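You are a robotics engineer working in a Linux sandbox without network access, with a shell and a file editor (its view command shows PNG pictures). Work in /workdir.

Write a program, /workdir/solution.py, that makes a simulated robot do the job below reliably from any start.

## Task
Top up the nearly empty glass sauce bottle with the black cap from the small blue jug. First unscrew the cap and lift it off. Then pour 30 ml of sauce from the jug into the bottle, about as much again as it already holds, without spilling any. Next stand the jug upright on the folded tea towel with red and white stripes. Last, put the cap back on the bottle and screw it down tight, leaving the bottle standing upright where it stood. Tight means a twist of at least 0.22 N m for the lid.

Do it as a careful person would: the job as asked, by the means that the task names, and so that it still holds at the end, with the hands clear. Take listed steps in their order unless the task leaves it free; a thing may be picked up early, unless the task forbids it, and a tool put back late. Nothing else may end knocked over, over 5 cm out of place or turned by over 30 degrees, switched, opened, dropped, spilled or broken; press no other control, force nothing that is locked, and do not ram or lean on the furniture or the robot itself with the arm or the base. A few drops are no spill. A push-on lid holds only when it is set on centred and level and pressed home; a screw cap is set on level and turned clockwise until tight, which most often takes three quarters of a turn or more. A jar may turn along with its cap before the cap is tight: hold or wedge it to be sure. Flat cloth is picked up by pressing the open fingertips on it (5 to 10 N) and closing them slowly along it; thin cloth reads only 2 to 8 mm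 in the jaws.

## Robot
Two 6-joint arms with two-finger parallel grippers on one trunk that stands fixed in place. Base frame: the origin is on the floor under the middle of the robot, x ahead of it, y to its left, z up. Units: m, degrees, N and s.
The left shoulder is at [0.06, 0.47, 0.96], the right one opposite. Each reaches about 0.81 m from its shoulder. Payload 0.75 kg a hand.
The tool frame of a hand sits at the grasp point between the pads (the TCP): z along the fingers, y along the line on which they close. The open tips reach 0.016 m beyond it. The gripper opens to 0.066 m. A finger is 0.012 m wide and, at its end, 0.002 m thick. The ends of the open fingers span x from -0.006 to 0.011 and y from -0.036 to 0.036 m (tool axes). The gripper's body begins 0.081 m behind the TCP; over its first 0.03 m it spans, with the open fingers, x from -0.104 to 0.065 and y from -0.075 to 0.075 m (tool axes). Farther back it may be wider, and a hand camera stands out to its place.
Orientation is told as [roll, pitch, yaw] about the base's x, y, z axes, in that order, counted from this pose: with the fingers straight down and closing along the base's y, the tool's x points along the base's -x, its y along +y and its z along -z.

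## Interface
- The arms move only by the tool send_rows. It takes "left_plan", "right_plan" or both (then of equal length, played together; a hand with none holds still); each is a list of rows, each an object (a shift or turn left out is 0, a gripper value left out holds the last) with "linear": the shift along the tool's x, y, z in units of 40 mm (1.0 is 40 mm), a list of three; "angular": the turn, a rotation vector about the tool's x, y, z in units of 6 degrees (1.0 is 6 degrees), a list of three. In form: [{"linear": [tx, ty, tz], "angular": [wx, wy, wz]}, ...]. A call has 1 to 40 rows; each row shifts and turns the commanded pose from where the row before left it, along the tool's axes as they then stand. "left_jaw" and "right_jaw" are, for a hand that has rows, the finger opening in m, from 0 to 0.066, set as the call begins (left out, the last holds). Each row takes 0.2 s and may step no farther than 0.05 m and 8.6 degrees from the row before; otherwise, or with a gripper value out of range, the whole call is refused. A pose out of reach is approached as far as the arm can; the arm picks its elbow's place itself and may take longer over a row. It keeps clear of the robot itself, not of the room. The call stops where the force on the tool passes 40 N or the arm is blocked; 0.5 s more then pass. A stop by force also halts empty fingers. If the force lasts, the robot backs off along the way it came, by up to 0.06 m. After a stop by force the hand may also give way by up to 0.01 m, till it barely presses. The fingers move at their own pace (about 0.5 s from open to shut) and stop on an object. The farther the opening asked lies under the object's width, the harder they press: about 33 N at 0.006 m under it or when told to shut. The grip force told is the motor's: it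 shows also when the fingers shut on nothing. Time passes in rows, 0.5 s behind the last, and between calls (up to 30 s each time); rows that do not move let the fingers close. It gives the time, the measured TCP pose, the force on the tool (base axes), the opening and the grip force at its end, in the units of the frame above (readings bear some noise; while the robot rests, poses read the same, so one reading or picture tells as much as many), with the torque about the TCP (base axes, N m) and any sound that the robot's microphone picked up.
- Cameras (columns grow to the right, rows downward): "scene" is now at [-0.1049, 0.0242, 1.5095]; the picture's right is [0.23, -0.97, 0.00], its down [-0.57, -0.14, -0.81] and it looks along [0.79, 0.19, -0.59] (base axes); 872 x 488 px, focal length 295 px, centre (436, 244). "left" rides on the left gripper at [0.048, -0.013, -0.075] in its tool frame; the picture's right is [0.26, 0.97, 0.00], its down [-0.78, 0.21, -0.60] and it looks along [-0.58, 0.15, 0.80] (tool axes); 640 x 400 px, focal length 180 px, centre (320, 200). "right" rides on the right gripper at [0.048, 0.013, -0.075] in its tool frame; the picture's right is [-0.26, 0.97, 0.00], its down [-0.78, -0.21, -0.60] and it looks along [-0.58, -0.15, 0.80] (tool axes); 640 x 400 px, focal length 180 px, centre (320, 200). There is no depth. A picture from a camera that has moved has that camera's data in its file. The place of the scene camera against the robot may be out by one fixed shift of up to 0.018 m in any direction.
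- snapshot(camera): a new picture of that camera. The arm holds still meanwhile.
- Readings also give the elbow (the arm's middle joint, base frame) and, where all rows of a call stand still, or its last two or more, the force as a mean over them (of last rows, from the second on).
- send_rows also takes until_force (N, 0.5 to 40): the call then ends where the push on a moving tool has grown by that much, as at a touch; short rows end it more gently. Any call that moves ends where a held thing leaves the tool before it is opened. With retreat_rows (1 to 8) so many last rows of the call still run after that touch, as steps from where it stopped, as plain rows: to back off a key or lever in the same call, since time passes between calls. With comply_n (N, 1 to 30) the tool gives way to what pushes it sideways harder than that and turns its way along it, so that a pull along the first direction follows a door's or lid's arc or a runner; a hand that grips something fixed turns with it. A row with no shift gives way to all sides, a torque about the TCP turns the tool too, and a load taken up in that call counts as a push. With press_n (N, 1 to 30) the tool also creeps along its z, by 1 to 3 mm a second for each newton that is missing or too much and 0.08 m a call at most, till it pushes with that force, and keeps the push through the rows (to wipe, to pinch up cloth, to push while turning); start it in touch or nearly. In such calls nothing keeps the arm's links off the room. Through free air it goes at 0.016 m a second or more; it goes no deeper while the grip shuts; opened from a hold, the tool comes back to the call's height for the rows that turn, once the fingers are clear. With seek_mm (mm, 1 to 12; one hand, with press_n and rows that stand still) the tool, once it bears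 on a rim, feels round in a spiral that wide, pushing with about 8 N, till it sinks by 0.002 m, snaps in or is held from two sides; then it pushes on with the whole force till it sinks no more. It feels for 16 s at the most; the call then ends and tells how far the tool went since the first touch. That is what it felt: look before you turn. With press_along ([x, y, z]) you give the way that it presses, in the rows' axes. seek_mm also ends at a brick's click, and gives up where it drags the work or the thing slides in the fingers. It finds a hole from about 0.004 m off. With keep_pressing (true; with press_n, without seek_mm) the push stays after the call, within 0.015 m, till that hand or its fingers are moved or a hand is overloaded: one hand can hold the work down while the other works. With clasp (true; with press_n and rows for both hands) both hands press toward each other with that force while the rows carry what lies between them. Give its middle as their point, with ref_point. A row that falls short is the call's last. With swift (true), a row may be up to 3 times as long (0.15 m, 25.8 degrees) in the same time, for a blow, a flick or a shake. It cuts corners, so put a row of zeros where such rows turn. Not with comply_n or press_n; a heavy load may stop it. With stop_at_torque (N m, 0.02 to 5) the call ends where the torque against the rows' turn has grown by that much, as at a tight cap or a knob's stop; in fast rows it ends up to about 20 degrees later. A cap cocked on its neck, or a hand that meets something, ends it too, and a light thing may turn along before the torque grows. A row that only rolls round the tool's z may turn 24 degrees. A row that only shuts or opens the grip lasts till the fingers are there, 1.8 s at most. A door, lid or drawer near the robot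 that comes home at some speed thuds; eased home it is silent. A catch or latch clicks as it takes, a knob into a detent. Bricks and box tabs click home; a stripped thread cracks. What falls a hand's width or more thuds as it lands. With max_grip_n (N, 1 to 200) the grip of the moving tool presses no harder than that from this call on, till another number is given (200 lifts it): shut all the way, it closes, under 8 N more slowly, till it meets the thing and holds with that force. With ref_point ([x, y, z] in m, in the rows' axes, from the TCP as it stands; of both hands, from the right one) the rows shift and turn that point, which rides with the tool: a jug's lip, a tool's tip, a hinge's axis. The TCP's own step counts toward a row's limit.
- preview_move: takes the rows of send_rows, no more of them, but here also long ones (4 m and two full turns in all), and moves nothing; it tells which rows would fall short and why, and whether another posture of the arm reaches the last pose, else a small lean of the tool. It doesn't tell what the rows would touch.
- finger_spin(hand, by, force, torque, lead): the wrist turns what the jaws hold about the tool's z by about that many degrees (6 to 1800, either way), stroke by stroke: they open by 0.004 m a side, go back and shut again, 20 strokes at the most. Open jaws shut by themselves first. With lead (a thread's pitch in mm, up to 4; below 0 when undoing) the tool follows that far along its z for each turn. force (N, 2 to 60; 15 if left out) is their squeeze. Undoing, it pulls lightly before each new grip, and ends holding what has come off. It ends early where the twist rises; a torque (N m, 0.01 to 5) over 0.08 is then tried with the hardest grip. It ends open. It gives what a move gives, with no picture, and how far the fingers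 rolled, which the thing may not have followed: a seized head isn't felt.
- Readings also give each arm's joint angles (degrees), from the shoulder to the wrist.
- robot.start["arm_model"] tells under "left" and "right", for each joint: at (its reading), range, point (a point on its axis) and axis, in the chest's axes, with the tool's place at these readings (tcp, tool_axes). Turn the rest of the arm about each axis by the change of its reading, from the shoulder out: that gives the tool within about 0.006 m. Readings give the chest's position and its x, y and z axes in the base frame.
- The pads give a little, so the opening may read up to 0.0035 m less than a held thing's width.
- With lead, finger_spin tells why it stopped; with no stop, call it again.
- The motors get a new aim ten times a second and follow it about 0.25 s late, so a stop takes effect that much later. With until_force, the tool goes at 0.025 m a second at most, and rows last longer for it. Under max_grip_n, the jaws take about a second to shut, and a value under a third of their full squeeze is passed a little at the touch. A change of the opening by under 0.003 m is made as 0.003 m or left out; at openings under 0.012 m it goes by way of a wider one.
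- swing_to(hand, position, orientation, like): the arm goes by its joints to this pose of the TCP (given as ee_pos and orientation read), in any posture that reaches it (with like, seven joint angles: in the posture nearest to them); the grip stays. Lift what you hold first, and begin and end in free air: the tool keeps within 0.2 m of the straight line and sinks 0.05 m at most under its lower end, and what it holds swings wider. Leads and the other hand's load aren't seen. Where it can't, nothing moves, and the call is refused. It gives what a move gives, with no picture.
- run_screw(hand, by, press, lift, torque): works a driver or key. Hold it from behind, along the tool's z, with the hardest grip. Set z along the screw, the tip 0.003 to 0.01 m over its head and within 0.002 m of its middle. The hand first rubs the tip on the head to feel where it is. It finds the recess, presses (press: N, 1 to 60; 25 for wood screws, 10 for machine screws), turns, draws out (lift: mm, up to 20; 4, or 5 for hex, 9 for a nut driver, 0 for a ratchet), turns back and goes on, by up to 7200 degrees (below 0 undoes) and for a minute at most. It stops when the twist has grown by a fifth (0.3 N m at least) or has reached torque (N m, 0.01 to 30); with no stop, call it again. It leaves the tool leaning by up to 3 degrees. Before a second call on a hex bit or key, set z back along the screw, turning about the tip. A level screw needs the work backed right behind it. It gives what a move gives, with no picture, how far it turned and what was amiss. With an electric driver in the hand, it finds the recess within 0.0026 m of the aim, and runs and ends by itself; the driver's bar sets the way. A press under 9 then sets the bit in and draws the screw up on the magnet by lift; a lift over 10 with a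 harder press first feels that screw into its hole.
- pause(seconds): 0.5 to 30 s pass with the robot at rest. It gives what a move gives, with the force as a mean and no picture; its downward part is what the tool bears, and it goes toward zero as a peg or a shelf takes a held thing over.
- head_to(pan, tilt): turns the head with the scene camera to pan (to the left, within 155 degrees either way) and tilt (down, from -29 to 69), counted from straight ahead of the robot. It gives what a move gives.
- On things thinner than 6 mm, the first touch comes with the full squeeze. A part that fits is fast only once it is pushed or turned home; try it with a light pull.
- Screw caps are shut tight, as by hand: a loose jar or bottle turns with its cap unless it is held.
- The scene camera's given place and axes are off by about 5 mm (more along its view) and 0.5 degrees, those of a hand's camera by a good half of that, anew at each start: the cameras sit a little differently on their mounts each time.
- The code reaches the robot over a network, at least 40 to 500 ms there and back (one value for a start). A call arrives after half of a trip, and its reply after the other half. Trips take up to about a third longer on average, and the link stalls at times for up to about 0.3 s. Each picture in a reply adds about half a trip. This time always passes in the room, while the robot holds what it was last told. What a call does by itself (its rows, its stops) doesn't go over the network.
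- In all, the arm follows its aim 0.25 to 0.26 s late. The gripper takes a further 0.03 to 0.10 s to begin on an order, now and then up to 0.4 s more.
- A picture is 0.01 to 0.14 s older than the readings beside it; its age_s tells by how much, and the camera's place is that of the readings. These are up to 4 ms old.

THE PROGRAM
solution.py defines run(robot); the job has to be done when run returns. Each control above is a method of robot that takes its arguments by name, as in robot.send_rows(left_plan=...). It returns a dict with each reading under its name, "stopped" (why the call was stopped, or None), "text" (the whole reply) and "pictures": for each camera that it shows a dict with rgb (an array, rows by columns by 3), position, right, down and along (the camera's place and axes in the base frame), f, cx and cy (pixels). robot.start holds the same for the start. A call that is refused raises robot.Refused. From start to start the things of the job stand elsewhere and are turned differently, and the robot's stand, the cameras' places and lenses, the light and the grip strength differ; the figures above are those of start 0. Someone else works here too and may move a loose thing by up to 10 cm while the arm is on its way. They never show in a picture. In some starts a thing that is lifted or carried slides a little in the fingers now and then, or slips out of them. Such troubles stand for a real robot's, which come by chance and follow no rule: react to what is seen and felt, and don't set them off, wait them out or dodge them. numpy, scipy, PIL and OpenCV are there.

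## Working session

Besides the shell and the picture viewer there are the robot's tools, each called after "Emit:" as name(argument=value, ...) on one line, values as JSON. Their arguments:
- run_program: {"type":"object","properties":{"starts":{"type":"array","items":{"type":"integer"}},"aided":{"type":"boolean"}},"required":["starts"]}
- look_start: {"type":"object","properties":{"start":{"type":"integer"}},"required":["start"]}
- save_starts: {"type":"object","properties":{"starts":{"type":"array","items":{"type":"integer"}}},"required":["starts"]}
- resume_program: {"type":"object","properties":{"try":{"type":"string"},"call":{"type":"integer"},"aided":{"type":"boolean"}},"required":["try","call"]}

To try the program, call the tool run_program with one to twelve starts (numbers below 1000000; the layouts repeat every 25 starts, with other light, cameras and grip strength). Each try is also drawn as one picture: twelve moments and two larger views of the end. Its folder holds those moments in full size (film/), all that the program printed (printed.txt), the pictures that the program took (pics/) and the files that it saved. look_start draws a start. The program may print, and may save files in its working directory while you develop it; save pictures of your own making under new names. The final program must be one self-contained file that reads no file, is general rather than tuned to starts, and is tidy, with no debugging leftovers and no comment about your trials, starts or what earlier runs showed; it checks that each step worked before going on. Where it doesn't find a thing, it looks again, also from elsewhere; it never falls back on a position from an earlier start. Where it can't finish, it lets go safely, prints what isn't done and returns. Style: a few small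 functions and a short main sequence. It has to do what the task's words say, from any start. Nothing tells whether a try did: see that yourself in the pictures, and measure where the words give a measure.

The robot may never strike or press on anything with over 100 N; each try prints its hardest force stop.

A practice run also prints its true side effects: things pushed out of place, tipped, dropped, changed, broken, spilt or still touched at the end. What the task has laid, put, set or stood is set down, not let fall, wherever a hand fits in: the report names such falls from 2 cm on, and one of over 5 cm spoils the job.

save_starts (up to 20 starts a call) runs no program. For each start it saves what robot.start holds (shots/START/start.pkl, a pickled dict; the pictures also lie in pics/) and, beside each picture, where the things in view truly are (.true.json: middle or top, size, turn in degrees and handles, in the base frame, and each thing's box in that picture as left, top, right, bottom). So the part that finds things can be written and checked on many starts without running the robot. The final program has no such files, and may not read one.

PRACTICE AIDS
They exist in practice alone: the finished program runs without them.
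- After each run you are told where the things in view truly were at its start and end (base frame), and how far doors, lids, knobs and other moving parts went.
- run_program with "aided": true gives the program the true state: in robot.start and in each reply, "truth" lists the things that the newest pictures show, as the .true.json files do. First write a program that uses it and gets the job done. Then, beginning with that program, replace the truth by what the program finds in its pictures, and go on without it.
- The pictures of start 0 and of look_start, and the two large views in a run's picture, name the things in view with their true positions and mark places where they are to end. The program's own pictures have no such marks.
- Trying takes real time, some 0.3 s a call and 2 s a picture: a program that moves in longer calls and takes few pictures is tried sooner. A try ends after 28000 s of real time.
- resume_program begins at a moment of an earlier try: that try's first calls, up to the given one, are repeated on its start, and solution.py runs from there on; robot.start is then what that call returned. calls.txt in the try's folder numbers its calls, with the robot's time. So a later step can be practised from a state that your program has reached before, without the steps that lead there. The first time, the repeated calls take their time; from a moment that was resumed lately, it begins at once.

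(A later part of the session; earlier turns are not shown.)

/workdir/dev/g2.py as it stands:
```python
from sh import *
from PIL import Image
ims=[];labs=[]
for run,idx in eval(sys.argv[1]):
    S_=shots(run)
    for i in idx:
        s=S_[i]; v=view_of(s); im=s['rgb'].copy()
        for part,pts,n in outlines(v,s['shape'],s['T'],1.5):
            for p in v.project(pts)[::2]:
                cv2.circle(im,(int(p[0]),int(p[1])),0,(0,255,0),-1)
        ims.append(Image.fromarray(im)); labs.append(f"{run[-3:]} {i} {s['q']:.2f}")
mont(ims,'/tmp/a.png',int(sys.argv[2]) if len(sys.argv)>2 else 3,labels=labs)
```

```bash
cd /workdir/dev; export OMP_NUM_THREADS=1; sed -i "s/outlines(v,s\['shape'\],s\['T'\],1.5)/outlines(v,[Part(*p) for p in s['shape']],s['T'],1.5)/" g2.py; rm /tmp/a.png; python3 g2.py "(('035_start122',[33,35,38,41,44,46]),)"; sed -n 1,109p ../src/c_fit.py; sed -n '/def look/,$p' ../src/e_hand.py
```

```text
# ---------------------------------------------------------------- fitting shapes to pictures

Part = namedtuple('Part', 'pieces colour weight hides', defaults=[False])


def bottle_shape(level=24, up=(0, 0, 1), capped=True):
    """The bottle's parts, the foremost first; it stands on the origin with its label toward x."""
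    band = lambda angles, *rims: loft(np.stack([circle(z, radius, angles) for z, radius in rims], 1))
    ring = band(np.arange(-180, 181, 20), (150.5, 14.5), (150.5, 12), (152.1, 14.5), (152.1, 12))
    arc, surface = np.linspace(-76.5, 76.5, 9), circle(level, 22)
    surface[:, 2] -= surface[:, :2] @ up[:2] / up[2]
    glass = ((0.9, 24), (84, 24), (109.7, 19.5), (133.8, 11.9), (168, 12))
    return [Part([circle(171, 14.4)], None, 0.7, True)] * capped + [
        Part(ring + CAP * capped, 'black', 1, True),
        Part(band(arc, (37.5, 24.1), (90.6, 24.1)), 'pale', 0.8, True),
        Part(band(arc, (31.8, 24.1), (37.5, 24.1)) + band(arc, (90.6, 23.7), (103.4, 21.4)), 'dark', 0.7, True),
        Part(loft([circle(*rim) for rim in glass]), None, 0.3),
        Part(loft([circle(4.1, 22), surface]), 'amber', 0.8, True)]


CAP = loft([circle(155.8, 14.6), circle(171, 14.5)])
JUG = [Part(JUG_BODY + JUG_HANDLE, 'blue', 1), Part([JUG_BODY[-1][len(AROUND):]], None, 0.4), Part(JUG_HANDLE[2:-2], None, 0.3)]
BOTTLE = bottle_shape()
LID = [Part([circle(15.2, 14.4)], None, 0.7, True), Part(loft([circle(0, 14.6), circle(15.2, 14.5)]), 'black', 1)]


def middle_of(shape, pose):
    return apply(pose, np.mean([part.pieces[len(part.pieces) // 2].mean(0) for part in shape], 0) * [0, 0, 1])


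def outlines(view, shape, pose, gap):
    """For each part, the points that lie on its visible outline and the outward directions there."""
    cover, from_behind = view.silhouette([], pose, 2), abs(bearing(apply(inv(pose), origin(view.pose)))) > 105
    for part in sorted(shape, key=lambda part: from_behind and part.colour in ('pale', 'dark')):
        points, normals = [], []
        for piece in part.pieces:
            pixels = view.project(apply(pose, piece))
            hull = cv2.convexHull(pixels.astype(np.float32), returnPoints=False)[:, 0]
            following = np.r_[hull[1:], hull[0]]
            sides = pixels[following] - pixels[hull]
            lengths = norm(sides, axis=1) + 1e-9
            ends = np.cumsum(lengths)
            at = np.arange(min(gap, ends[-1]) / 2, min(ends[-1], 2000), gap)
            k = np.searchsorted(ends, at)
            back = ((ends[k] - at) / lengths[k])[:, None]
            points.append(piece[hull[k]] * back + piece[following[k]] * (1 - back))
            normals.append(sides[k, ::-1] * [1, -1] / lengths[k, None])
        points, normals = apply(pose, np.vstack(points)), np.vstack(normals)
        pixels, own = 2 * view.project(points)[None], view.silhouette(part.pieces, pose, 2)
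        keep = (sample(own, pixels + 1.6 * normals) + sample(cover, pixels - 2 * normals))[0] == 0
        if part.hides:
            cover |= own
        yield part, points[keep], normals[keep]


def octant(normals):
    return np.round(bearing(normals) / 22.5).astype(int) % 8


def sweep(view, shape, guesses, width):
    """Slide each guess over the picture; give them at their best places, the best first."""
    names, half = list(view.colours), width // 2
    layers = view.slopes + [view.colours[name] * view.clear for name in names]
    layers = np.array([cv2.resize(layer, None, fx=0.5, fy=0.5, interpolation=cv2.INTER_AREA) for layer in layers])
    layers = np.pad(layers, [(0, 0), (half, half), (half, half)])
    windows = np.lib.stride_tricks.sliding_window_view(layers, (2 * half + 1,) * 2, (1, 2))
    found = []
    for pose in guesses:
        score = np.zeros(windows.shape[-2:])
        for part, points, normals in outlines(view, shape, pose, 3):
            pixels = view.project(points)
            terms = [(octant(normals), 0, 1.0)]
            if part.colour:
                terms += [(8 + names.index(part.colour), -2, 0.6), (8 + names.index(part.colour), 2.5, -0.3)]
            for layer, out, weight in terms:
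                x, y = np.clip((pixels + out * normals) // 2, 0, np.subtract(windows.shape[2:0:-1], 1)).astype(int).T
                score += weight * part.weight * windows[layer, y, x].sum(0) / (len(points) + 10)
        slide = 2 * (np.array(np.unravel_index(score.argmax(), score.shape))[::-1] - half)
        middle, eye = middle_of(shape, pose), origin(view.pose)
        place = eye + view.ray(view.project(middle) + slide) * norm(middle - eye)
        found.append((score.max(), at(place - middle) @ pose))
    return [pose for _, pose in sorted(found, key=lambda entry: -entry[0])]


def nearest_edges(view, pixels, normals, width, colour=None):
    """How far along each normal an edge lies, and how clear it is."""
    steps = np.arange(-width - 2, width + 2.1, 0.5)
    line = pixels[:, None] + steps[:, None] * normals[:, None]
    tone = sum(sample(view.tone, line + side * normals[:, None, ::-1] * [1, -1]) for side in (-1, 0, 1)) / 3
    slope = norm(tone[:, 5:-3] + tone[:, 6:-2] - tone[:, 3:-5] - tone[:, 2:-6], axis=2)
    peak = (slope >= np.roll(slope, 1, 1)) & (slope >= np.roll(slope, -1, 1))
    clarity = slope / (slope + 2) * peak * sample(view.clear, line[:, 4:-4])
    if colour:
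        inside = sample(view.colours[colour], line)
        clarity *= 0.1 + 0.4 * inside[:, :-8] + 0.5 * np.clip(inside[:, :-8] - inside[:, 8:], 0, 1)
    best = 1 + (clarity * np.exp(-0.5 * (steps[4:-4] / width) ** 2))[:, 1:-1].argmax(1)
    rows = np.arange(len(best))
    before, top, after = (slope[rows, best + k] for k in (-1, 0, 1))
    fine = np.clip((before - after) / np.minimum(2 * (before - 2 * top + after), -1e-6), -0.5, 0.5)
    return steps[4 + best] + fine / 2, clarity[rows, best]


def settle(rates, gaps, weights, drift, spread, width):
    """The step of a pose that best closes the gaps to the edges."""
    step, hold = np.zeros(6), 10 / np.square(spread)
    for _ in range(6):
        trust = weights / (1 + (4 * (gaps - rates @ step) / width) ** 2) / width ** 2 * 2
        step = np.linalg.solve(rates.T @ (trust[:, None] * rates) + np.diag(hold),
                               rates.T @ (trust * gaps) - hold * drift)
    def look(self):
        view = View(self.robot.snapshot(camera=self.name)['pictures'][self.name])
        view.pose = self.pose @ self.eye
        view.hide(finger_shape(self.opening) + self.cover, self.pose)
        view.clear[362:] = 0
        return view

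    def find(self, shape, guess, loose, tilt, twist=15, least=0.22, view=None):
        """Where a shape lies by this hand's camera, within about so many metres and degrees of a guess."""
        view = view or self.look()
        pose, quality = locate(view, shape, guess, loose, tilt, twist)
        if quality < least + 0.03:
            pose, quality = best([(pose, quality + 0.01), locate(view, shape, guess, max(loose, 0.025), 10, 30)])
        if quality < least:
            raise Trouble(f'the {self.name} hand does not see its thing where it should be')
        return pose

    def check(self, shape, twist=10):
        """See how the thing sits in the fingers now; a large change has to be plain to be believed."""
        view = self.look()
        found = fit([view], shape, self.load, self.load, [0.002] * 3 + [2] * 3)
        for loose, tilt, doubt in ((0.008, 9, 0.04), (0.025, 18, 0.08)):
            pose, quality = locate(view, shape, self.load, loose, tilt, twist)
            found = best([found, (pose, quality - doubt)])
            if found[1] > 0.23:
                self.held = inv(self.pose) @ found[0]
                return
```

View /tmp/a.png

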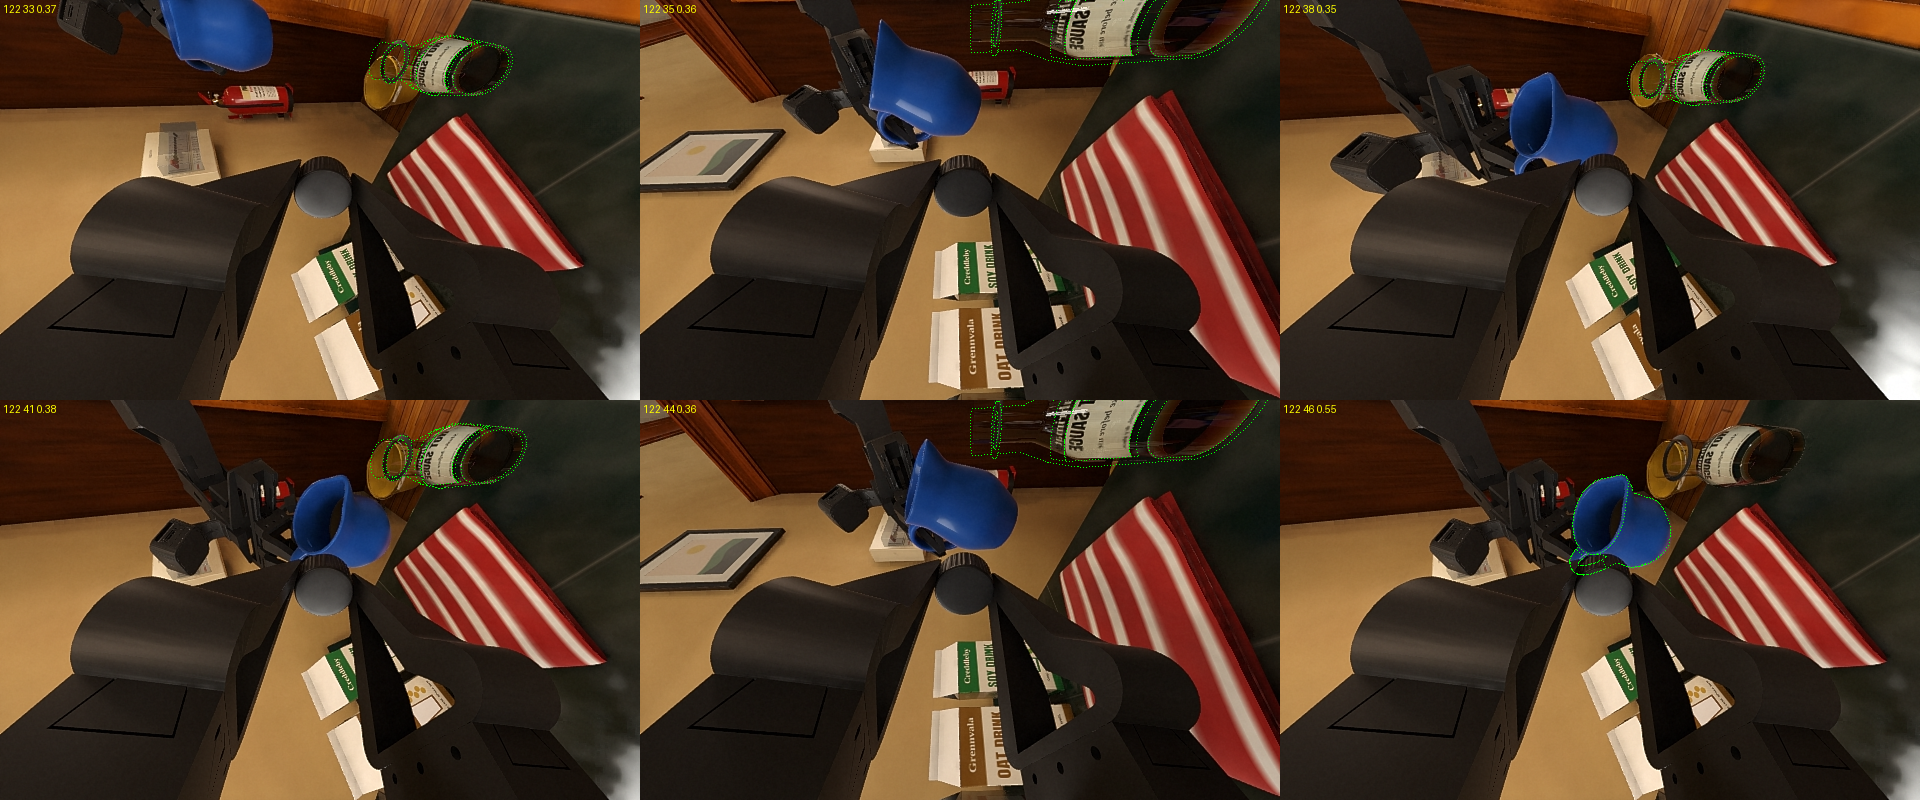

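```bash
cd /workdir; for s in 116 121 107; do echo "--- $s"; sed -n '/==  screw_on/,$p' runs/035_start$s/log.txt | cut -c1-190 | head -62; done
```

```text
--- 116
==  screw_on at call 206
[207] #66 screw_on/fetch_by_body/seek scene q0.32 [314.  60.] -69 
[207] #67 screw_on/fetch_by_body/seek scene q0.32 [315.  60.] -67 [-0. -1. -0.]
plan take the open bottle [10] 0.94
[210] #68 screw_on/fetch_by_body/grasp/approach q0.29 [ 20 -17  12] [-1 -1  2] 
[212] #69 screw_on/fetch_by_body/grasp q0.29 [-11  10  11] [-1 -2 16] 
[216] #70 screw_on/fetch_by_body/grasp q0.24 [-1  1 -2] [0 0 9] 
[216] #71 screw_on/fetch_by_body/grasp q0.26 [8 4 2] [ 2 -2  4] 
[219] screw_on/fetch_by_body/grasp right grip 0.042 hot s[334  62 999]y25.0t0 cream[422 -79 980]y-145.0t0 lid[ 268  278 1209]y-50.0t1
Trying to put the cap back on and screw it tight: the right hand did not get a proper hold.
[220] recover/let_go right grip 0.066 hot s[334  62 999]y25.0t0 cream[422 -79 980]y-145.0t0 lid[ 268  278 1209]y-50.0t1
==  screw_on at call 223
[224] #72 screw_on/fetch_by_body/seek scene q0.31 [315.  60.] -69 
[224] #73 screw_on/fetch_by_body/seek scene q0.31 [315.  60.] -69 [-0.  0. -0.]
plan take the open bottle [10] 0.94
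[227] #74 screw_on/fetch_by_body/grasp/approach q0.30 [ 19 -18  13] [-1 -1  5] 
[229] #75 screw_on/fetch_by_body/grasp q0.25 [-17   9  10] [ 1  0 13] 
[229] #76 screw_on/fetch_by_body/grasp q0.29 [-10  10   9] [ 0 -4 -3] 
[231] #77 screw_on/fetch_by_body/grasp q0.22 [3 2 0] [0 0 3] 
[231] #78 screw_on/fetch_by_body/grasp q0.23 [1 3 1] [-1  5 28] 
[235] screw_on/fetch_by_body/grasp right grip 0.0432 hot s[334  59 999]y24.0t1 cream[422 -79 980]y-145.0t0 lid[ 268  278 1209]y-50.0t1
[237] #79 screw_on/fetch_by_body/lift_off/check q0.32 [-5 -2 -3] [ 2  2 -6] 
[241] check_cap [ 0.5  0.1 14.6] [ 0.8  0.1 13.8]
[245] #80 screw_on/seat_cap/offer/check q0.31 [ 0 -1 -1] [0 0 0] 
[248] #81 screw_on/seat_cap q0.37 [-3 -3 17] [0 2 5] 
[250] #82 screw_on/seat_cap q0.35 [-1 -1  0] [0 1 1] 
[252] #83 screw_on/seat_cap q0.34 [ 0  0 -1] [0 0 1] 
[257] withdraw {'touch': -5.0, 'rim': -4.6, 'sunk': 0.0} capped False turned 0 hot s[ 277   75 1130]y101.0t25 cream[422 -79 980]y-145.0t0 lid[ 241  135 1264]y-143.0t28
Trying to put the cap back on and screw it tight: the cap did not go onto the neck.
==  screw_on at call 257
[258] check_cap [ 0.8  0.1 13.8] [ 1.2  0.1 12.4]
[259] #84 screw_on/seat_cap/offer/check q0.32 [-1 -3  0] [ 1  0 -2] 
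[261] #85 screw_on/seat_cap q0.35 [-3 -5 16] [1 2 5] 
[263] #86 screw_on/seat_cap q0.34 [-1 -1  0] [0 0 1] 
[265] #87 screw_on/seat_cap q0.35 [0 0 0] [0 0 0] 
[273] withdraw {'touch': -3.0, 'rim': -2.9, 'sunk': 0.3} capped False turned 0 hot s[ 277   75 1129]y102.0t24 cream[422 -79 980]y-145.0t0 lid[ 239  131 1268]y-143.0t25
Trying to put the cap back on and screw it tight: the cap did not go onto the neck.
==  screw_on at call 273
[274] check_cap [ 1.2  0.1 12.4] [ 0.9  0.1 13.5]
[275] #88 screw_on/seat_cap/offer/check q0.31 [-1 -3  0] [ 1  0 -2] 
[277] #89 screw_on/seat_cap q0.36 [-3 -2 16] [ 3 -1  2] 
[279] #90 screw_on/seat_cap q0.34 [-1 -1  0] [ 0  0 -1] 
[281] #91 screw_on/seat_cap q0.34 [0 0 0] [0 0 0] 
[285] twist False 133 [0.01, 0.04, 0.11]
[285] screw_on/seat_cap {'touch': -5.0, 'rim': -4.2, 'sunk': 1.2} [] [2.8, -2.8, 6.3]
[288] withdraw {'touch': -5.0, 'rim': -4.2, 'sunk': 1.2} capped False turned 133 hot s[ 275   76 1127]y101.0t27 cream[422 -79 980]y-145.0t0 lid[ 247  128 1269]y83.0t22
Trying to put the cap back on and screw it tight: the cap did not go onto the neck.
plan put a thing down [array([0.34, 0.08]), -60] 0.73
[304] give_up/put_down/set_down/lower/land {} [-1 -1 -1  0 -1  0 -1  0  0  0  6 11] [-4.4, -11.8, 4.7]
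[306] give_up/put_down/set_down/lower/land/let_go right grip 0.066 hot s[376  84 999]y37.0t0 cream[422 -79 980]y-145.0t0 lid[ 247  129 1269]y83.0t22
plan put a thing down [array([0.44, 0.18]), 105] 0.43
[311] give_up/put_down/set_down/haul/stair/climb/follow/send ['left hand out of reach, approached as far as the arm can: row 11 (row 11: joint 5 at its end (1 is at the shoulder); short by 0
[333] give_up/put_down/set_down/lower/land {} [ 0 -2 -1 -1  2  1  2  3  4  5  5  6  6] [-18.3, 11.9, -2.3]
[335] give_up/put_down/set_down/lower/land/let_go left grip 0.048 hot s[376  84 999]y37.0t0 cream[422 -79 980]y-145.0t0 lid[460 210 923]y-124.0t180
[336] give_up/put_down/set_down/lower/land/let_go/move/follow/send ['left hand out of reach, approached as far as the arm can: row 5 (row 5: the arm is stretched; short by 0.013 m and 0.0 de
[337] give_up/put_down/set_down/lower/land/let_go/move/follow/send ['left hand out of reach, approached as far as the arm can: row 1 (row 1: the arm is stretched; short by 0.034 m and 2.0 de
[340] give_up/put_down/set_down/lower/land/travel/swing/follow/send ['left hand out of reach, approached as far as the arm can: row 1 (row 1: the arm is stretched; short by 0.019 m and 1.0 d
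[341] give_up/put_down/set_down/lower/land/travel/swing/follow/send ['left hand out of reach, approached as far as the arm can: row 1 (row 1: the arm is stretched; short by 0.045 m and 0.0 d
Not done: put the cap back on and screw it tight; stand the bottle where it stood
calls 341 clock 913.4 real 4979 {'snapshot': 398.4, 'send_rows': 4310.8, 'pause': 50.2} cpu 206 MB 238 09:52:18
--- 121
==  screw_on at call 229
[230] #78 screw_on/fetch_by_body/seek scene q0.28 [358.  83.] -156 
[230] #79 screw_on/fetch_by_body/seek scene q0.28 [358.  83.] -158 [-1.  0.  0.]
plan take the open bottle [10] 0.4
[233] #80 screw_on/fetch_by_body/grasp/approach q0.30 [-11   0   9] [0 1 0] 
[237] #81 screw_on/fetch_by_body/grasp q0.31 [ 1 -2  4] [ 1 -1  1] 
[240] #82 screw_on/fetch_by_body/grasp q0.31 [2 1 1] [0 0 1] 
[245] screw_on/fetch_by_body/grasp right grip 0.046 hot s[ 353   84 1015]y-68.0t0 cream[438  -5 981]y-177.0t0 lid[ 270  268 1209]y-144.0t8
[247] #83 screw_on/fetch_by_body/lift_off/check q0.33 [3 0 1] [ 0  1 -4] 
[252] check_cap [ 2.2 -0.3 15.2] [ 4.8 -0.2 12.3]
[257] #84 screw_on/seat_cap/offer/check q0.32 [ 0  0 -1] [ 0 -1 -1] 
[262] #85 screw_on/seat_cap q0.33 [-11   7   8] [-3  1  1] 
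[264] #86 screw_on/seat_cap q0.33 [ 2 -1  0] [0 0 1] 
[269] #87 screw_on/seat_cap q0.34 [1 0 0] [0 0 0] 
[276] twist False 132 [0.34, 0.27, -0.01]
[276] screw_on/seat_cap {'touch': -3.5, 'rim': -3.5, 'sunk': 5.5} [] [-0.1, -4.0, 5.3]
[279] withdraw {'touch': -3.5, 'rim': -3.5, 'sunk': 5.5} capped False turned 132 hot s[ 277   78 1130]y14.0t26 cream[438  -5 980]y-177.0t0 lid[ 236  134 1262]y-4.0t32
Trying to put the cap back on and screw it tight: the cap did not go onto the neck.
==  screw_on at call 279
[280] check_cap [ 4.8 -0.2 12.3] [ 4.6 -0.2 12.9]
[281] #88 screw_on/seat_cap/offer/check q0.36 [ 0 -3  1] [5 2 5] 
[286] #89 screw_on/seat_cap q0.33 [-13   8   0] [-2  0 -1] 
[288] #90 screw_on/seat_cap q0.31 [1 0 0] [0 0 1] 
[292] #91 screw_on/seat_cap q0.32 [0 0 0] [0 0 0] 
[299] twist False 134 [0.34, 0.28, 0.03]
[299] screw_on/seat_cap {'touch': -4.2, 'rim': -3.0, 'sunk': 6.2} [] [4.2, -6.7, 9.8]
[302] withdraw {'touch': -4.2, 'rim': -3.0, 'sunk': 6.2} capped False turned 134 hot s[ 277   76 1130]y16.0t22 cream[438  -5 980]y-177.0t0 lid[ 233  116 1267]y-7.0t27
Trying to put the cap back on and screw it tight: the cap did not go onto the neck.
==  screw_on at call 302
[303] check_cap [ 4.6 -0.2 12.9] [ 4.1 -0.2 13.8]
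[304] #92 screw_on/seat_cap/offer/check q0.38 [ 0 -3  0] [5 0 3] 
[309] #93 screw_on/seat_cap q0.35 [-13   9   0] [-2  0  0] 
[311] #94 screw_on/seat_cap q0.31 [ 0 -2 -1] [0 0 0] 
[313] #95 screw_on/seat_cap q0.31 [ 1  0 -1] [0 0 0] 
[320] twist False 134 [0.28, 0.28, 0.03]
[320] screw_on/seat_cap {'touch': -1.1, 'rim': -1.0, 'sunk': 8.1} [] [3.6, -10.3, 14.1]
[323] withdraw {'touch': -1.1, 'rim': -1.0, 'sunk': 8.1} capped False turned 134 hot s[ 278   75 1130]y17.0t19 cream[438  -5 980]y-177.0t0 lid[ 239  103 1270]y-7.0t22
Trying to put the cap back on and screw it tight: the cap did not go onto the neck.
==  screw_on at call 323
[324] check_cap [ 4.1 -0.2 13.8] [ 4.5 -0.1 13.3]
[325] #96 screw_on/seat_cap/offer/check q0.36 [ 0 -2  0] [4 1 0] 
[327] #97 screw_on/seat_cap q0.34 [-13   9  -2] [-2  0  1] 
[329] #98 screw_on/seat_cap q0.31 [ 0 -1  0] [0 0 1] 
[333] #99 screw_on/seat_cap q0.31 [0 0 0] [0 0 1] 
[337] screw_on/seat_cap/twist/twist/roll/send ['stopped in row 6 (left hand): the torque grew by the amount asked; the commanded pose is now the measured one']
[337] twist True 26 [0.33, 0.2, -0.02]
[337] screw_on/seat_cap {'touch': -0.8, 'rim': -0.5, 'sunk': 9.0} [] [0.0, -2.1, 2.7]
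Trying to put the cap back on and screw it tight: the left arm cannot go that way.
[340] give_up/put_down/hoist/climb/follow/send ['stopped in row 9 (right hand): the force on the tool passed its limit at 40 N (the readings are from after the stop); the commanded pose is n
plan put a thing down [array([0.4 , 0.28]), 165] 0.41
[342] give_up/put_down/set_down/haul/stair/climb/follow/send ['left hand out of reach, approached as far as the arm can: row 13 (row 13: joint 5 at its end (1 is at the shoulder); short by 0
[358] give_up/put_down/set_down/lower/land {} [ 4  1  1  1  0  1  1  0  1  1  3  8 12] [-19.8, 12.3, 20.1]
[360] give_up/put_down/set_down/lower/land/let_go left grip 0.048 hot s[ 269   55 1145]y15.0t30 cream[438  -5 980]y-177.0t0 lid[411 258 923]y-168.0t0
Not done: put the cap back on and screw it tight; stand the bottle where it stood
calls 363 clock 884.5 real 5560 {'snapshot': 446.7, 'send_rows': 4768.0, 'pause': 138.7} cpu 185 MB 254 09:52:13
--- 107
==  screw_on at call 203
[204] #64 screw_on/fetch_by_body/seek scene q0.35 [338. -16.] -132 
[204] #65 screw_on/fetch_by_body/seek scene q0.35 [338. -16.] -132 [-0. -0.  0.]
plan take the open bottle [10] 0.73
[207] #66 screw_on/fetch_by_body/grasp/approach q0.33 [ 2 -1  1] [-2  1 -1] 
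[209] #67 screw_on/fetch_by_body/grasp q0.39 [-3  3 -1] [ 0 -2  2] 
[211] #68 screw_on/fetch_by_body/grasp q0.36 [ 0  0 -1] [0 0 0] 
[215] screw_on/fetch_by_body/grasp right grip 0.0455 hot s[337 -19 999]y-48.0t0 cream[ 493 -150  980]y-160.0t0 lid[ 273  274 1208]y-139.0t3
[217] #69 screw_on/fetch_by_body/lift_off/check q0.39 [ 1 -1 -1] [ 0 -1 -3] 
[221] check_cap [ 1.4 -0.4 14. ] [ 1.3 -0.4 13.5]
[224] #70 screw_on/seat_cap/offer/check q0.40 [ 1  1 -1] [ 2 -2 -3] 
[227] #71 screw_on/seat_cap q0.31 [-6 -6 13] [ 0  1 -4] 
[230] #72 screw_on/seat_cap q0.30 [ 2 -1 -1] [0 0 0] 
[233] #73 screw_on/seat_cap q0.32 [0 0 0] [0 0 0] 
[239] twist False 131 [0.11, 0.14, -0.03]
[239] screw_on/seat_cap {'touch': 2.6, 'rim': 9.5, 'sunk': 8.0} [] [2.1, -4.8, 4.4]
[242] withdraw {'touch': 2.6, 'rim': 9.5, 'sunk': 8.0} capped False turned 131 hot s[ 278   74 1127]y33.0t24 cream[ 493 -150  980]y-160.0t0 lid[ 243  128 1263]y3.0t30
Trying to put the cap back on and screw it tight: the cap did not go onto the neck.
==  screw_on at call 242
[243] check_cap [ 1.3 -0.4 13.5] [-0.2 -0.4 16.3]
[244] #74 screw_on/seat_cap/offer/check q0.39 [ 0 -3  1] [6 0 1] 
[247] #75 screw_on/seat_cap q0.30 [ -7 -10   8] [ 0  1 -3] 
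[249] #76 screw_on/seat_cap q0.29 [1 1 0] [0 0 0] 
[251] #77 screw_on/seat_cap q0.29 [0 0 0] [0 0 0] 
[258] twist False 133 [-0.4, 0.14, -0.07]
[258] screw_on/seat_cap {'touch': -4.0, 'rim': -1.4, 'sunk': 6.8} [] [-0.4, 5.5, -7.4]
[260] screw_on/seat_cap/withdraw/withdraw {} [] [-2.3, 1.4, -11.8]
[262] screw_on/seat_cap/withdraw/withdraw/let_go left grip 0.0485 hot s[ 276   73 1130]y34.0t22 cream[ 493 -150  980]y-160.0t0 lid[ 256   96 1205]y-2.0t22
[263] withdraw {'touch': -4.0, 'rim': -1.4, 'sunk': 6.8} capped True turned 133 hot s[ 276   73 1129]y34.0t22 cream[ 493 -150  980]y-160.0t0 lid[ 256   96 1204]y-2.0t22
[267] #78 screw_on/grip_cap/offer/check q0.38 [ 0 -2  0] [2 0 1] 
[268] #79 screw_on/grip_cap/approach q0.25 [-9 -6 19] [ 0  2 -5] 
[270] #80 screw_on/grip_cap/approach q0.26 [-2 -4  0] [ 0 -1  1] 
[273] #81 screw_on/grip_cap q0.29 [ 0  2 -2] [0 0 0] 
[275] #82 screw_on/grip_cap q0.28 [0 1 0] [0 0 0] 
[278] screw_on/grip_cap left grip 0.0278 hot s[ 284   78 1117]y34.0t29 cream[ 493 -150  980]y-160.0t0 lid[ 260  109 1188]y0.0t29
[279] #83 screw_on/grip_cap/check q0.26 [ 0 -1 -1] [-2  0 -1] 
[280] screw_on/tighten/twist/twist/roll/send ['stopped in row 25 (left hand): the torque grew by the amount asked; the commanded pose is now the measured one']
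[280] twist True 141 [0.01, -0.3, -0.42]
[281] screw_on/tighten/twist/twist/roll/send ['stopped in row 4 (left hand): the torque grew by the amount asked; the commanded pose is now the measured one']
[281] twist True 8 [-0.18, -0.22, -0.48]
[282] screw_on/withdraw/withdraw {} [] [4.1, -11.9, 2.2]
[284] screw_on/withdraw/withdraw/let_go left grip 0.0478 hot s[ 283   75 1120]y26.0t30 cream[ 493 -150  980]y-160.0t0 lid[ 261  107 1189]y-148.0t30
[285] withdraw {'resisted': 1.0} capped True turned 282 hot s[ 284   75 1120]y26.0t30 cream[ 493 -150  980]y-160.0t0 lid[ 262  107 1189]y-148.0t30
==  return_bottle at call 286
[288] #84 return_bottle/check q0.39 [ 0 -4  0] [ -2  -1 -31] 
[290] #85 return_bottle/approach q0.37 [-10  -2  -3] [-1  3  4] 
[293] #86 return_bottle q0.32 [2 0 4] [0 0 5] 
[296] return_bottle left grip 0.0242 hot s[ 299   56 1135]y24.0t1 cream[ 493 -150  980]y-160.0t0 lid[ 300   55 1214]y-150.0t1
[297] return_bottle/let_go right grip 0.0658 hot s[ 297   54 1134]y24.0t2 cream[ 493 -150  980]y-160.0t0 lid[ 301   56 1214]y-150.0t2
[300] #87 return_bottle/check q0.34 [ 0 -1  1] [0 0 4] 
[312] return_bottle/set_down/lower/land {} [-2 -4 -5 -4 -3 -1  0 -2  2  7] [-6.6, 9.3, 3.3]
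[314] return_bottle/set_down/lower/land/let_go left grip 0.0658 hot s[503  30 999]y47.0t0 cream[ 493 -150  980]y-160.0t0 lid[ 503   30 1079]y-126.0t0
[318] #88 return_bottle scene q0.44 [503.  33.] -48 [-6. -3. -0.]
Done.
calls 318 clock 859.6 real 4918 {'snapshot': 442.9, 'send_rows': 4228.9, 'pause': 50.3} cpu 184 MB 236 09:55:09
```

```bash
cd /workdir; grep -h "withdraw {'" runs/035_*/log.txt runs/034_*/log.txt -H | cut -c6-150; echo; sed -n '/==  pour/,/==  rest/p' runs/035_start123/log.txt | cut -c1-170 | tail -42; sed -n 1,150p src/e_hand.py
```

```text
035_start103/log.txt:[234] withdraw {'touch': -2.2, 'rim': -1.7, 'sunk': 6.9} capped True turned 131 hot s[ 270   84 1120]y5.0t32 cream[456 -36 9
035_start103/log.txt:[254] withdraw {'resisted': 1.0} capped True turned 285 hot s[ 268   80 1122]y-8.0t36 cream[456 -36 980]y7.0t0 lid[ 248  122
035_start106/log.txt:[316] withdraw {'touch': -4.6, 'rim': -3.9, 'sunk': 3.0} capped True turned 130 hot s[ 281   76 1133]y85.0t26 cream[555 -91 
035_start106/log.txt:[339] withdraw {'resisted': 1.0} capped True turned 286 hot s[ 278   76 1130]y79.0t28 cream[555 -91 980]y-22.0t0 lid[ 261  1
035_start107/log.txt:[242] withdraw {'touch': 2.6, 'rim': 9.5, 'sunk': 8.0} capped False turned 131 hot s[ 278   74 1127]y33.0t24 cream[ 493 -150
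035_start107/log.txt:[263] withdraw {'touch': -4.0, 'rim': -1.4, 'sunk': 6.8} capped True turned 133 hot s[ 276   73 1129]y34.0t22 cream[ 493 -15
035_start107/log.txt:[285] withdraw {'resisted': 1.0} capped True turned 282 hot s[ 284   75 1120]y26.0t30 cream[ 493 -150  980]y-160.0t0 lid[ 26
035_start109/log.txt:[232] withdraw {'touch': -4.3, 'rim': -3.4, 'sunk': 7.1} capped True turned 132 hot s[ 273   78 1129]y28.0t29 cream[ 569 -18
035_start109/log.txt:[255] withdraw {'resisted': 1.0} capped True turned 283 hot s[ 273   75 1131]y22.0t30 cream[ 569 -180  980]y-27.0t0 lid[ 256
035_start112/log.txt:[246] withdraw {'touch': -2.8, 'rim': -1.3, 'sunk': 5.2} capped True turned 132 hot s[ 275   84 1126]y-24.0t31 cream[ 295 -1
035_start112/log.txt:[268] withdraw {'resisted': 1.0} capped True turned 285 hot s[ 273   82 1127]y-34.0t34 cream[ 295 -117  980]y133.0t0 lid[ 25
035_start115/log.txt:[240] withdraw {'touch': -4.9, 'rim': -4.4, 'sunk': 8.6} capped True turned 132 hot s[ 280   71 1116]y163.0t32 cream[ 436 -1
035_start115/log.txt:[262] withdraw {'resisted': 1.0} capped True turned 278 hot s[ 279   71 1117]y163.0t32 cream[ 436 -134  980]y-147.0t0 lid[ 2
035_start116/log.txt:[257] withdraw {'touch': -5.0, 'rim': -4.6, 'sunk': 0.0} capped False turned 0 hot s[ 277   75 1130]y101.0t25 cream[422 -79 
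035_start116/log.txt:[273] withdraw {'touch': -3.0, 'rim': -2.9, 'sunk': 0.3} capped False turned 0 hot s[ 277   75 1129]y102.0t24 cream[422 -79 
035_start116/log.txt:[288] withdraw {'touch': -5.0, 'rim': -4.2, 'sunk': 1.2} capped False turned 133 hot s[ 275   76 1127]y101.0t27 cream[422 -7
035_start119/log.txt:[265] withdraw {'touch': -4.8, 'rim': -3.4, 'sunk': 6.2} capped True turned 132 hot s[ 275   83 1118]y19.0t34 cream[ 383 -17
035_start119/log.txt:[288] withdraw {'resisted': 1.0} capped True turned 282 hot s[ 273   83 1118]y19.0t35 cream[ 383 -179  980]y-167.0t0 lid[ 24
035_start121/log.txt:[279] withdraw {'touch': -3.5, 'rim': -3.5, 'sunk': 5.5} capped False turned 132 hot s[ 277   78 1130]y14.0t26 cream[438  -5
035_start121/log.txt:[302] withdraw {'touch': -4.2, 'rim': -3.0, 'sunk': 6.2} capped False turned 134 hot s[ 277   76 1130]y16.0t22 cream[438  -5
035_start121/log.txt:[323] withdraw {'touch': -1.1, 'rim': -1.0, 'sunk': 8.1} capped False turned 134 hot s[ 278   75 1130]y17.0t19 cream[438  -5
035_start123/log.txt:[264] withdraw {'touch': -1.2, 'rim': -0.1, 'sunk': 9.3} capped True turned 129 hot s[ 279   75 1128]y43.0t26 cream[ 429 -20
035_start123/log.txt:[285] withdraw {'resisted': 1.0} capped True turned 274 hot s[ 276   76 1126]y43.0t27 cream[ 429 -203  980]y-157.0t0 lid[ 25
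035_start124/log.txt:[243] withdraw {'touch': -6.8, 'rim': -6.7, 'sunk': 7.1} capped True turned 133 hot s[ 277   70 1133]y156.0t29 cream[ 401 -2
035_start124/log.txt:[264] withdraw {'resisted': 1.0} capped True turned 277 hot s[ 276   69 1133]y152.0t31 cream[ 401 -204  980]y-156.0t0 lid[ 2
034_start1/log.txt:[250] withdraw {'touch': -4.2, 'rim': -3.8, 'sunk': 7.4} capped True turned 132 hot s[ 275   78 1123]y83.0t31 cream[493 -58 98
034_start1/log.txt:[270] withdraw {'resisted': 1.0} capped True turned 302 hot s[ 273   80 1122]y83.0t32 cream[493 -58 980]y-168.0t0 lid[ 249  11
034_start11/log.txt:[242] withdraw {'touch': -4.4, 'rim': -2.8, 'sunk': -1.3} capped False turned 0 hot s[ 281   74 1124]y76.0t25 cream[414  12 9
034_start11/log.txt:[263] withdraw {'touch': -4.2, 'rim': -4.4, 'sunk': 7.3} capped True turned 133 hot s[ 279   75 1129]y76.0t23 cream[414  12 9
034_start11/log.txt:[283] withdraw {'resisted': 1.0} capped True turned 288 hot s[ 275   76 1132]y76.0t23 cream[414  12 980]y74.0t0 lid[ 257  102
034_start13/log.txt:[272] withdraw {'touch': -3.9, 'rim': -3.7, 'sunk': 10.7} capped True turned 132 hot s[ 279   74 1137]y74.0t28 cream[541 -58 
034_start13/log.txt:[292] withdraw {'resisted': 1.0} capped True turned 277 hot s[ 276   74 1140]y74.0t28 cream[541 -58 980]y172.0t0 lid[ 258  10
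034_start2/log.txt:[291] withdraw {'touch': -3.1, 'rim': -2.8, 'sunk': 1.5} capped True turned 132 hot s[ 278   78 1119]y59.0t35 cream[ 540 -206 
034_start2/log.txt:[312] withdraw {'resisted': 1.0} capped True turned 278 hot s[ 277   78 1119]y57.0t35 cream[ 540 -206  980]y-155.0t0 lid[ 254 
034_start39/log.txt:[289] withdraw {'touch': -4.0, 'rim': -1.1, 'sunk': 3.0} capped True turned 129 hot s[ 285   64 1129]y43.0t20 cream[514 -72 9
034_start4/log.txt:[273] withdraw {'touch': -3.0, 'rim': -2.5, 'sunk': 8.3} capped True turned 129 hot s[ 275   74 1133]y18.0t32 cream[ 520 -235 
034_start4/log.txt:[295] withdraw {'resisted': 1.0} capped True turned 277 hot s[ 274   75 1126]y17.0t34 cream[ 520 -235  980]y109.0t0 lid[ 258  

[121] #32 pour/find_pour/seek scene q0.30 [356. -31.] -136 [ 0. -0.  0.]
plan pour [105, 90, 1, 38] 0.55
[124] #33 pour/approach q0.29 [ -8   2 -17] [ 0  7 -5] 
[130] #34 pour/align/align/look/look q0.30 [15 -3  3] [ 0 -2  3] 
[132] #36 pour/align/align/look/look q0.31 [-14   1   0] [ 0  2 -3] 
[132] #38 pour/align/align q0.37 [ 7 10 13] [-3  2 -6] 
  stereo [0.12 0.15 0.16 0.19 0.19 0.19 0.16 0.19 0.18] [[-1, 16], [-3, 13], [-1, 3], [0, 1], [0, 0], [0, -1], [0, -4], [0, -8], [0, -7]]
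Trying to pour 30 ml into the bottle: the two pictures of the jug do not agree.
==  pour at call 137
[138] #39 pour/find_pour/seek scene q0.29 [356. -31.] -136 
[138] #40 pour/find_pour/seek scene q0.29 [356. -31.] -136 [ 0. -0.  0.]
plan pour [105, 90, 1, 38] 0.56
[141] #41 pour/approach q0.32 [ -8   2 -18] [ 0  7 -5] 
[146] #42 pour/align/align/look/look q0.32 [15 -3  4] [ 0 -2  4] 
[148] #44 pour/align/align/look/look q0.32 [-14   0   1] [ 0  2 -3] 
[148] #46 pour/align/align q0.36 [ 6  7 12] [-3  2 -6] 
  stereo [0.11 0.2  0.22 0.18 0.19 0.19 0.16 0.19 0.18] [[0, 9], [-2, 7], [0, 0], [1, -3], [1, -5], [1, -5], [1, -8], [1, -13], [1, -11]]
[148] aligned lip [ -7.1   0.8 251.6] [  0.4   6.8 257.7] [-1. 25. -5.] hot s[365 -35 999]y-48.0t0 cream[ 285  -49 1150]y-175.0t21
[152] #47 pour/align/align/look/look q0.31 [0 0 0] [ 0  0 -1] 
[154] #49 pour/align/align/look/look q0.34 [14  0  0] [ 0 -1  3] 
[154] #51 pour/align/align q0.47 [-6 -8  2] [ 1 -2 -1] 
  stereo [0.17 0.19 0.22 0.33 0.27 0.28 0.28 0.23 0.21] [[5, 11], [5, 5], [1, 3], [0, 0], [1, -5], [1, -6], [1, -7], [0, -10], [0, -13]]
[154] aligned lip [ -2.4  -1.1 201.4] [ -9.8  -2.4 210.5] [ 2. 26.  1.] hot s[365 -35 999]y-48.0t0 cream[ 285  -62 1103]y-170.0t26
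[157] #52 gauge 462.3s tilt 36.0 lean 35.9 true 35 ml 0.0 noise 0.18 lip [  4.2  -0.  189.2]
[159] #53 gauge 463.6s tilt 38.0 lean 38.1 true 37 ml 0.0 noise 0.18 lip [  4.5   0.  186.1]
[161] #54 gauge 464.9s tilt 40.0 lean 39.7 true 39 ml 0.0 noise 0.21 lip [  4.9  -0.  185.4]
[163] #55 gauge 466.1s tilt 42.0 lean 41.7 true 41 ml 0.0 noise 0.22 lip [  5.2  -0.5 183.9]
[165] #56 gauge 467.4s tilt 44.0 lean 43.8 true 43 ml 0.0 noise 0.20 lip [  5.   -0.3 182.7]
[167] #57 gauge 468.7s tilt 46.0 lean 46.2 true 45 ml 0.0 noise 0.22 lip [  4.6   0.3 182.7]
[169] #58 gauge 469.9s tilt 48.0 lean 47.8 true 47 ml 0.0 noise 0.22 lip [  5.2  -1.1 182.5]
[171] #59 gauge 471.2s tilt 50.0 lean 49.9 true 49 ml 0.0 noise 0.25 lip [  5.   -0.8 182.2]
[173] #60 gauge 472.5s tilt 52.0 lean 51.7 true 51 ml 0.0 noise 0.24 lip [  4.3  -1.5 182.2]
[175] #61 gauge 473.8s tilt 54.0 lean 53.8 true 53 ml 0.0 noise 0.27 lip [  4.7   0.1 182. ]
[177] #62 gauge 475.0s tilt 56.0 lean 55.9 true 55 ml 0.4 noise 0.33 lip [  5.1  -0.8 182.9]
[179] #63 gauge 476.3s tilt 58.0 lean 57.6 true 56 ml 0.0 noise 0.37 lip [  5.2  -1.3 183.5]
[181] #64 gauge 477.6s tilt 60.0 lean 59.8 true 59 ml 7.2 noise 0.44 lip [  5.4  -0.8 182.4]
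[183] #65 gauge 478.9s tilt 61.4 lean 61.2 true 60 ml 12.1 noise 0.43 lip [  4.8  -0.7 183.1]
[185] #66 gauge 480.2s tilt 62.5 lean 62.5 true 61 ml 17.7 noise 0.49 lip [  4.6  -0.  182.4]
[187] #67 gauge 481.5s tilt 63.1 lean 63.0 true 62 ml 23.8 noise 0.50 lip [  4.5   0.4 182.2]
[189] #68 gauge 482.9s tilt 63.7 lean 63.5 true 62 ml 27.2 noise 0.47 lip [  5.5   0.4 183.4]
[192] #69 gauge 487.8s tilt 49.7 lean 50.3 true 49 ml 31.7 noise 0.30 lip [  5.5   0.6 179.3]
==  rest_jug at call 198
# ---------------------------------------------------------------- hands

PLAY = np.array([0.16, 0.9, 0.4, 0.08, 0.15, 0.1])
SAG = np.array([0, 0.95, 0.4, 0, 0.2, 0])
CREEP = 0.05, 0.1
OPEN, ALOFT, BENT = 0.066, 1.16, 68


def rows_between(start, end):
    way, twist = origin(end - start), spin(inv(start) @ end)
    count = int(max(norm(way) / 0.048, norm(twist) / 8.4)) + 1
    return [{'linear': (way / count @ (start @ turn(*twist * k / count))[:3, :3] / 0.04).tolist(),
             'angular': (twist / count / 6).tolist()} for k in range(count)]


class Hand:
    """An arm with sticky joints: its aim leads by their play while it moves, and rests in the middle of it."""

    def __init__(self, robot, name, readings):
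        self.robot, self.name, self.readings = robot, name, readings
        self.side = LEFT if name == 'left' else RIGHT
        self.home, self.aim, self.bias = self.pose, self.pose, -SAG
        self.eye = inv(self.pose) @ find_eye(View(robot.start['pictures'][name]), self.pose, self.opening)
        self.gape, self.held, self.cover = OPEN, None, []

    @property
    def pose(self):
        roll, pitch, yaw = self.readings[self.name + '_orientation']
        return at(self.readings[self.name + '_ee_pos']) @ turn(z=yaw) @ turn(y=pitch) @ turn(x=roll) @ turn(y=180)

    @property
    def joints(self):
        return inverse(self.side, self.pose)

    @property
    def opening(self):
        return self.readings[self.name + '_grip_width']

    @property
    def load(self):
        """The pose of what the hand holds."""
        if self.held is None:
            raise Trouble(f'the {self.name} hand holds nothing')
        return self.pose @ self.held

    def send(self, rows, jaw=None, **options):
        """Play rows; gives why they were stopped, if they were."""
        if jaw is not None:
            options[self.name + '_jaw'], self.gape = jaw, jaw or self.gape
        for first in range(0, len(rows), 40):
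            self.readings.update(self.robot.send_rows(**{self.name + '_plan': rows[first:first + 40]}, **options))
            stopped = self.readings['stopped']
            if stopped:
                self.aim = self.pose
                if 'left the tool' in stopped:
                    self.held = None
                return stopped

    def follow(self, path, jaw=None, rest=True):
        """Go along a run of joint angles, from its first."""
        aims, way, last = [self.aim], np.zeros(6), path[0]
        for joints in path[1:]:
            moving = np.abs(joints - last) > 0.04
            way, last = np.where(moving, np.sign(joints - last), way), np.where(moving, joints, last)
            aims.append(forward(self.side, joints + self.bias + PLAY * way))
        if rest:
            aims += [aims[-1]] * 3 + [forward(self.side, path[-1] + self.bias)]
        self.aim = aims[-1]
        stopped = self.send([row for pair in zip(aims, aims[1:]) for row in rows_between(*pair)], jaw)
        if stopped:
            raise Trouble(f'the {self.name} hand was stopped: {stopped}')

    def relax(self):
        """Stop pushing on whatever the hand touches."""
        self.follow([self.joints])

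    def trace(self, poses, step, angle):
        """The joint angles on straight ways from here through the poses."""
        ways = [glide(start, end, step, angle) for start, end in zip([self.pose, *poses], poses)]
        path = inverse(self.side, np.concatenate([[self.pose], *ways]))
        if leeway(path) < min(-8, leeway(path[:1]) - 1):
            raise Trouble(f'the {self.name} arm cannot go that way')
        return path

    def correct(self, miss):
        self.bias = np.clip(self.bias + miss, -SAG - 1.5, -SAG + 1.5)

    def move(self, pose, within=0.004, step=0.03, angle=6.0):
        """Go straight to a pose, and correct what the friction leaves."""
        path = self.trace([pose], step, angle)
        self.follow(path)
        for _ in range(3):
            if norm(origin(pose - self.pose)) < within:
                break
            self.correct(path[-1] - self.joints)
            self.follow([self.joints, path[-1]])

    def swing(self, pose, jaw=None):
        """Go to a pose, or as near as the joints allow, by turning them evenly."""
        turns = np.clip(inverse(self.side, folded(self.side, pose, 42)), LOWEST - 4, HIGHEST + 4) - self.joints
        self.bias = -SAG
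        self.follow(self.joints + np.outer([0, *easing(int(np.abs(turns).max() / 4) + 3)], turns), jaw)

    def travel(self, pose, jaw=None):
        """Go to a pose by way of the free air over the counter."""
        for stop in (self.pose, pose):
            if stop[2, 3] < ALOFT - 0.02:
                self.swing(raised(self.side, stop, ALOFT - stop[2, 3]))
        self.swing(pose, jaw)

    def ladder(self, poses):
        """The joint angles for raising or sinking a load through the poses, going on from the present aim.

        A stretched arm keeps shoulder and elbow turning the same way, as their frictions read as a hard push when opposed.
        """
        poses = np.concatenate([[self.pose], poses])
        path = inverse(self.side, poses)
        self.bias, arm = inverse(self.side, self.aim) - path[0], path[:, SHOULDER:ELBOW + 1]
        if path[:, ELBOW].min() < BENT:
            way, creep = np.sign(sum(arm[-1] - arm[0])), np.outer(range(len(path)), CREEP)
            arm[:] = way * (np.maximum.accumulate(way * arm - creep) + creep)
        return inverse(self.side, steady(self.side, poses, path))

    def climb(self, poses):
        self.follow(self.ladder(poses))

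    def stair(self, pose):
        """Stretch or fold the arm one joint at a time."""
        goal = inverse(self.side, pose)
        fold = goal[ELBOW] - self.joints[ELBOW]
        if abs(fold) > 3:
            for joint in (SHOULDER, ELBOW) if fold > 0 else (ELBOW, SHOULDER):
                turns = np.outer(steps(0, (goal - self.joints)[joint], 2.5), np.arange(6) == joint)
                self.climb(steady(self.side, self.pose, self.joints + turns))

    def haul(self, pose, step=0.03, angle=6.0):
        """Carry a load through the open to a pose of the tool."""
        self.stair(folded(self.side, self.pose, BENT))
        self.move(folded(self.side, pose, BENT), 0.01, step, angle)
        self.stair(pose)

    def holding(self, pose, heading):
        """The tool's pose that has the held thing in a pose, but turned so that the fingers point toward a heading."""
        grip = inv(self.held)
        return pose @ turn(z=heading - bearing(grip[:3, 2])) @ grip

    def roll(self, to, step=10, **options):
        """Turn the last joint to an angle; gives whether a stop ended that."""
        angle = self.side * (self.joints[5] - to)
        count = int(abs(angle) / step) + 1
```

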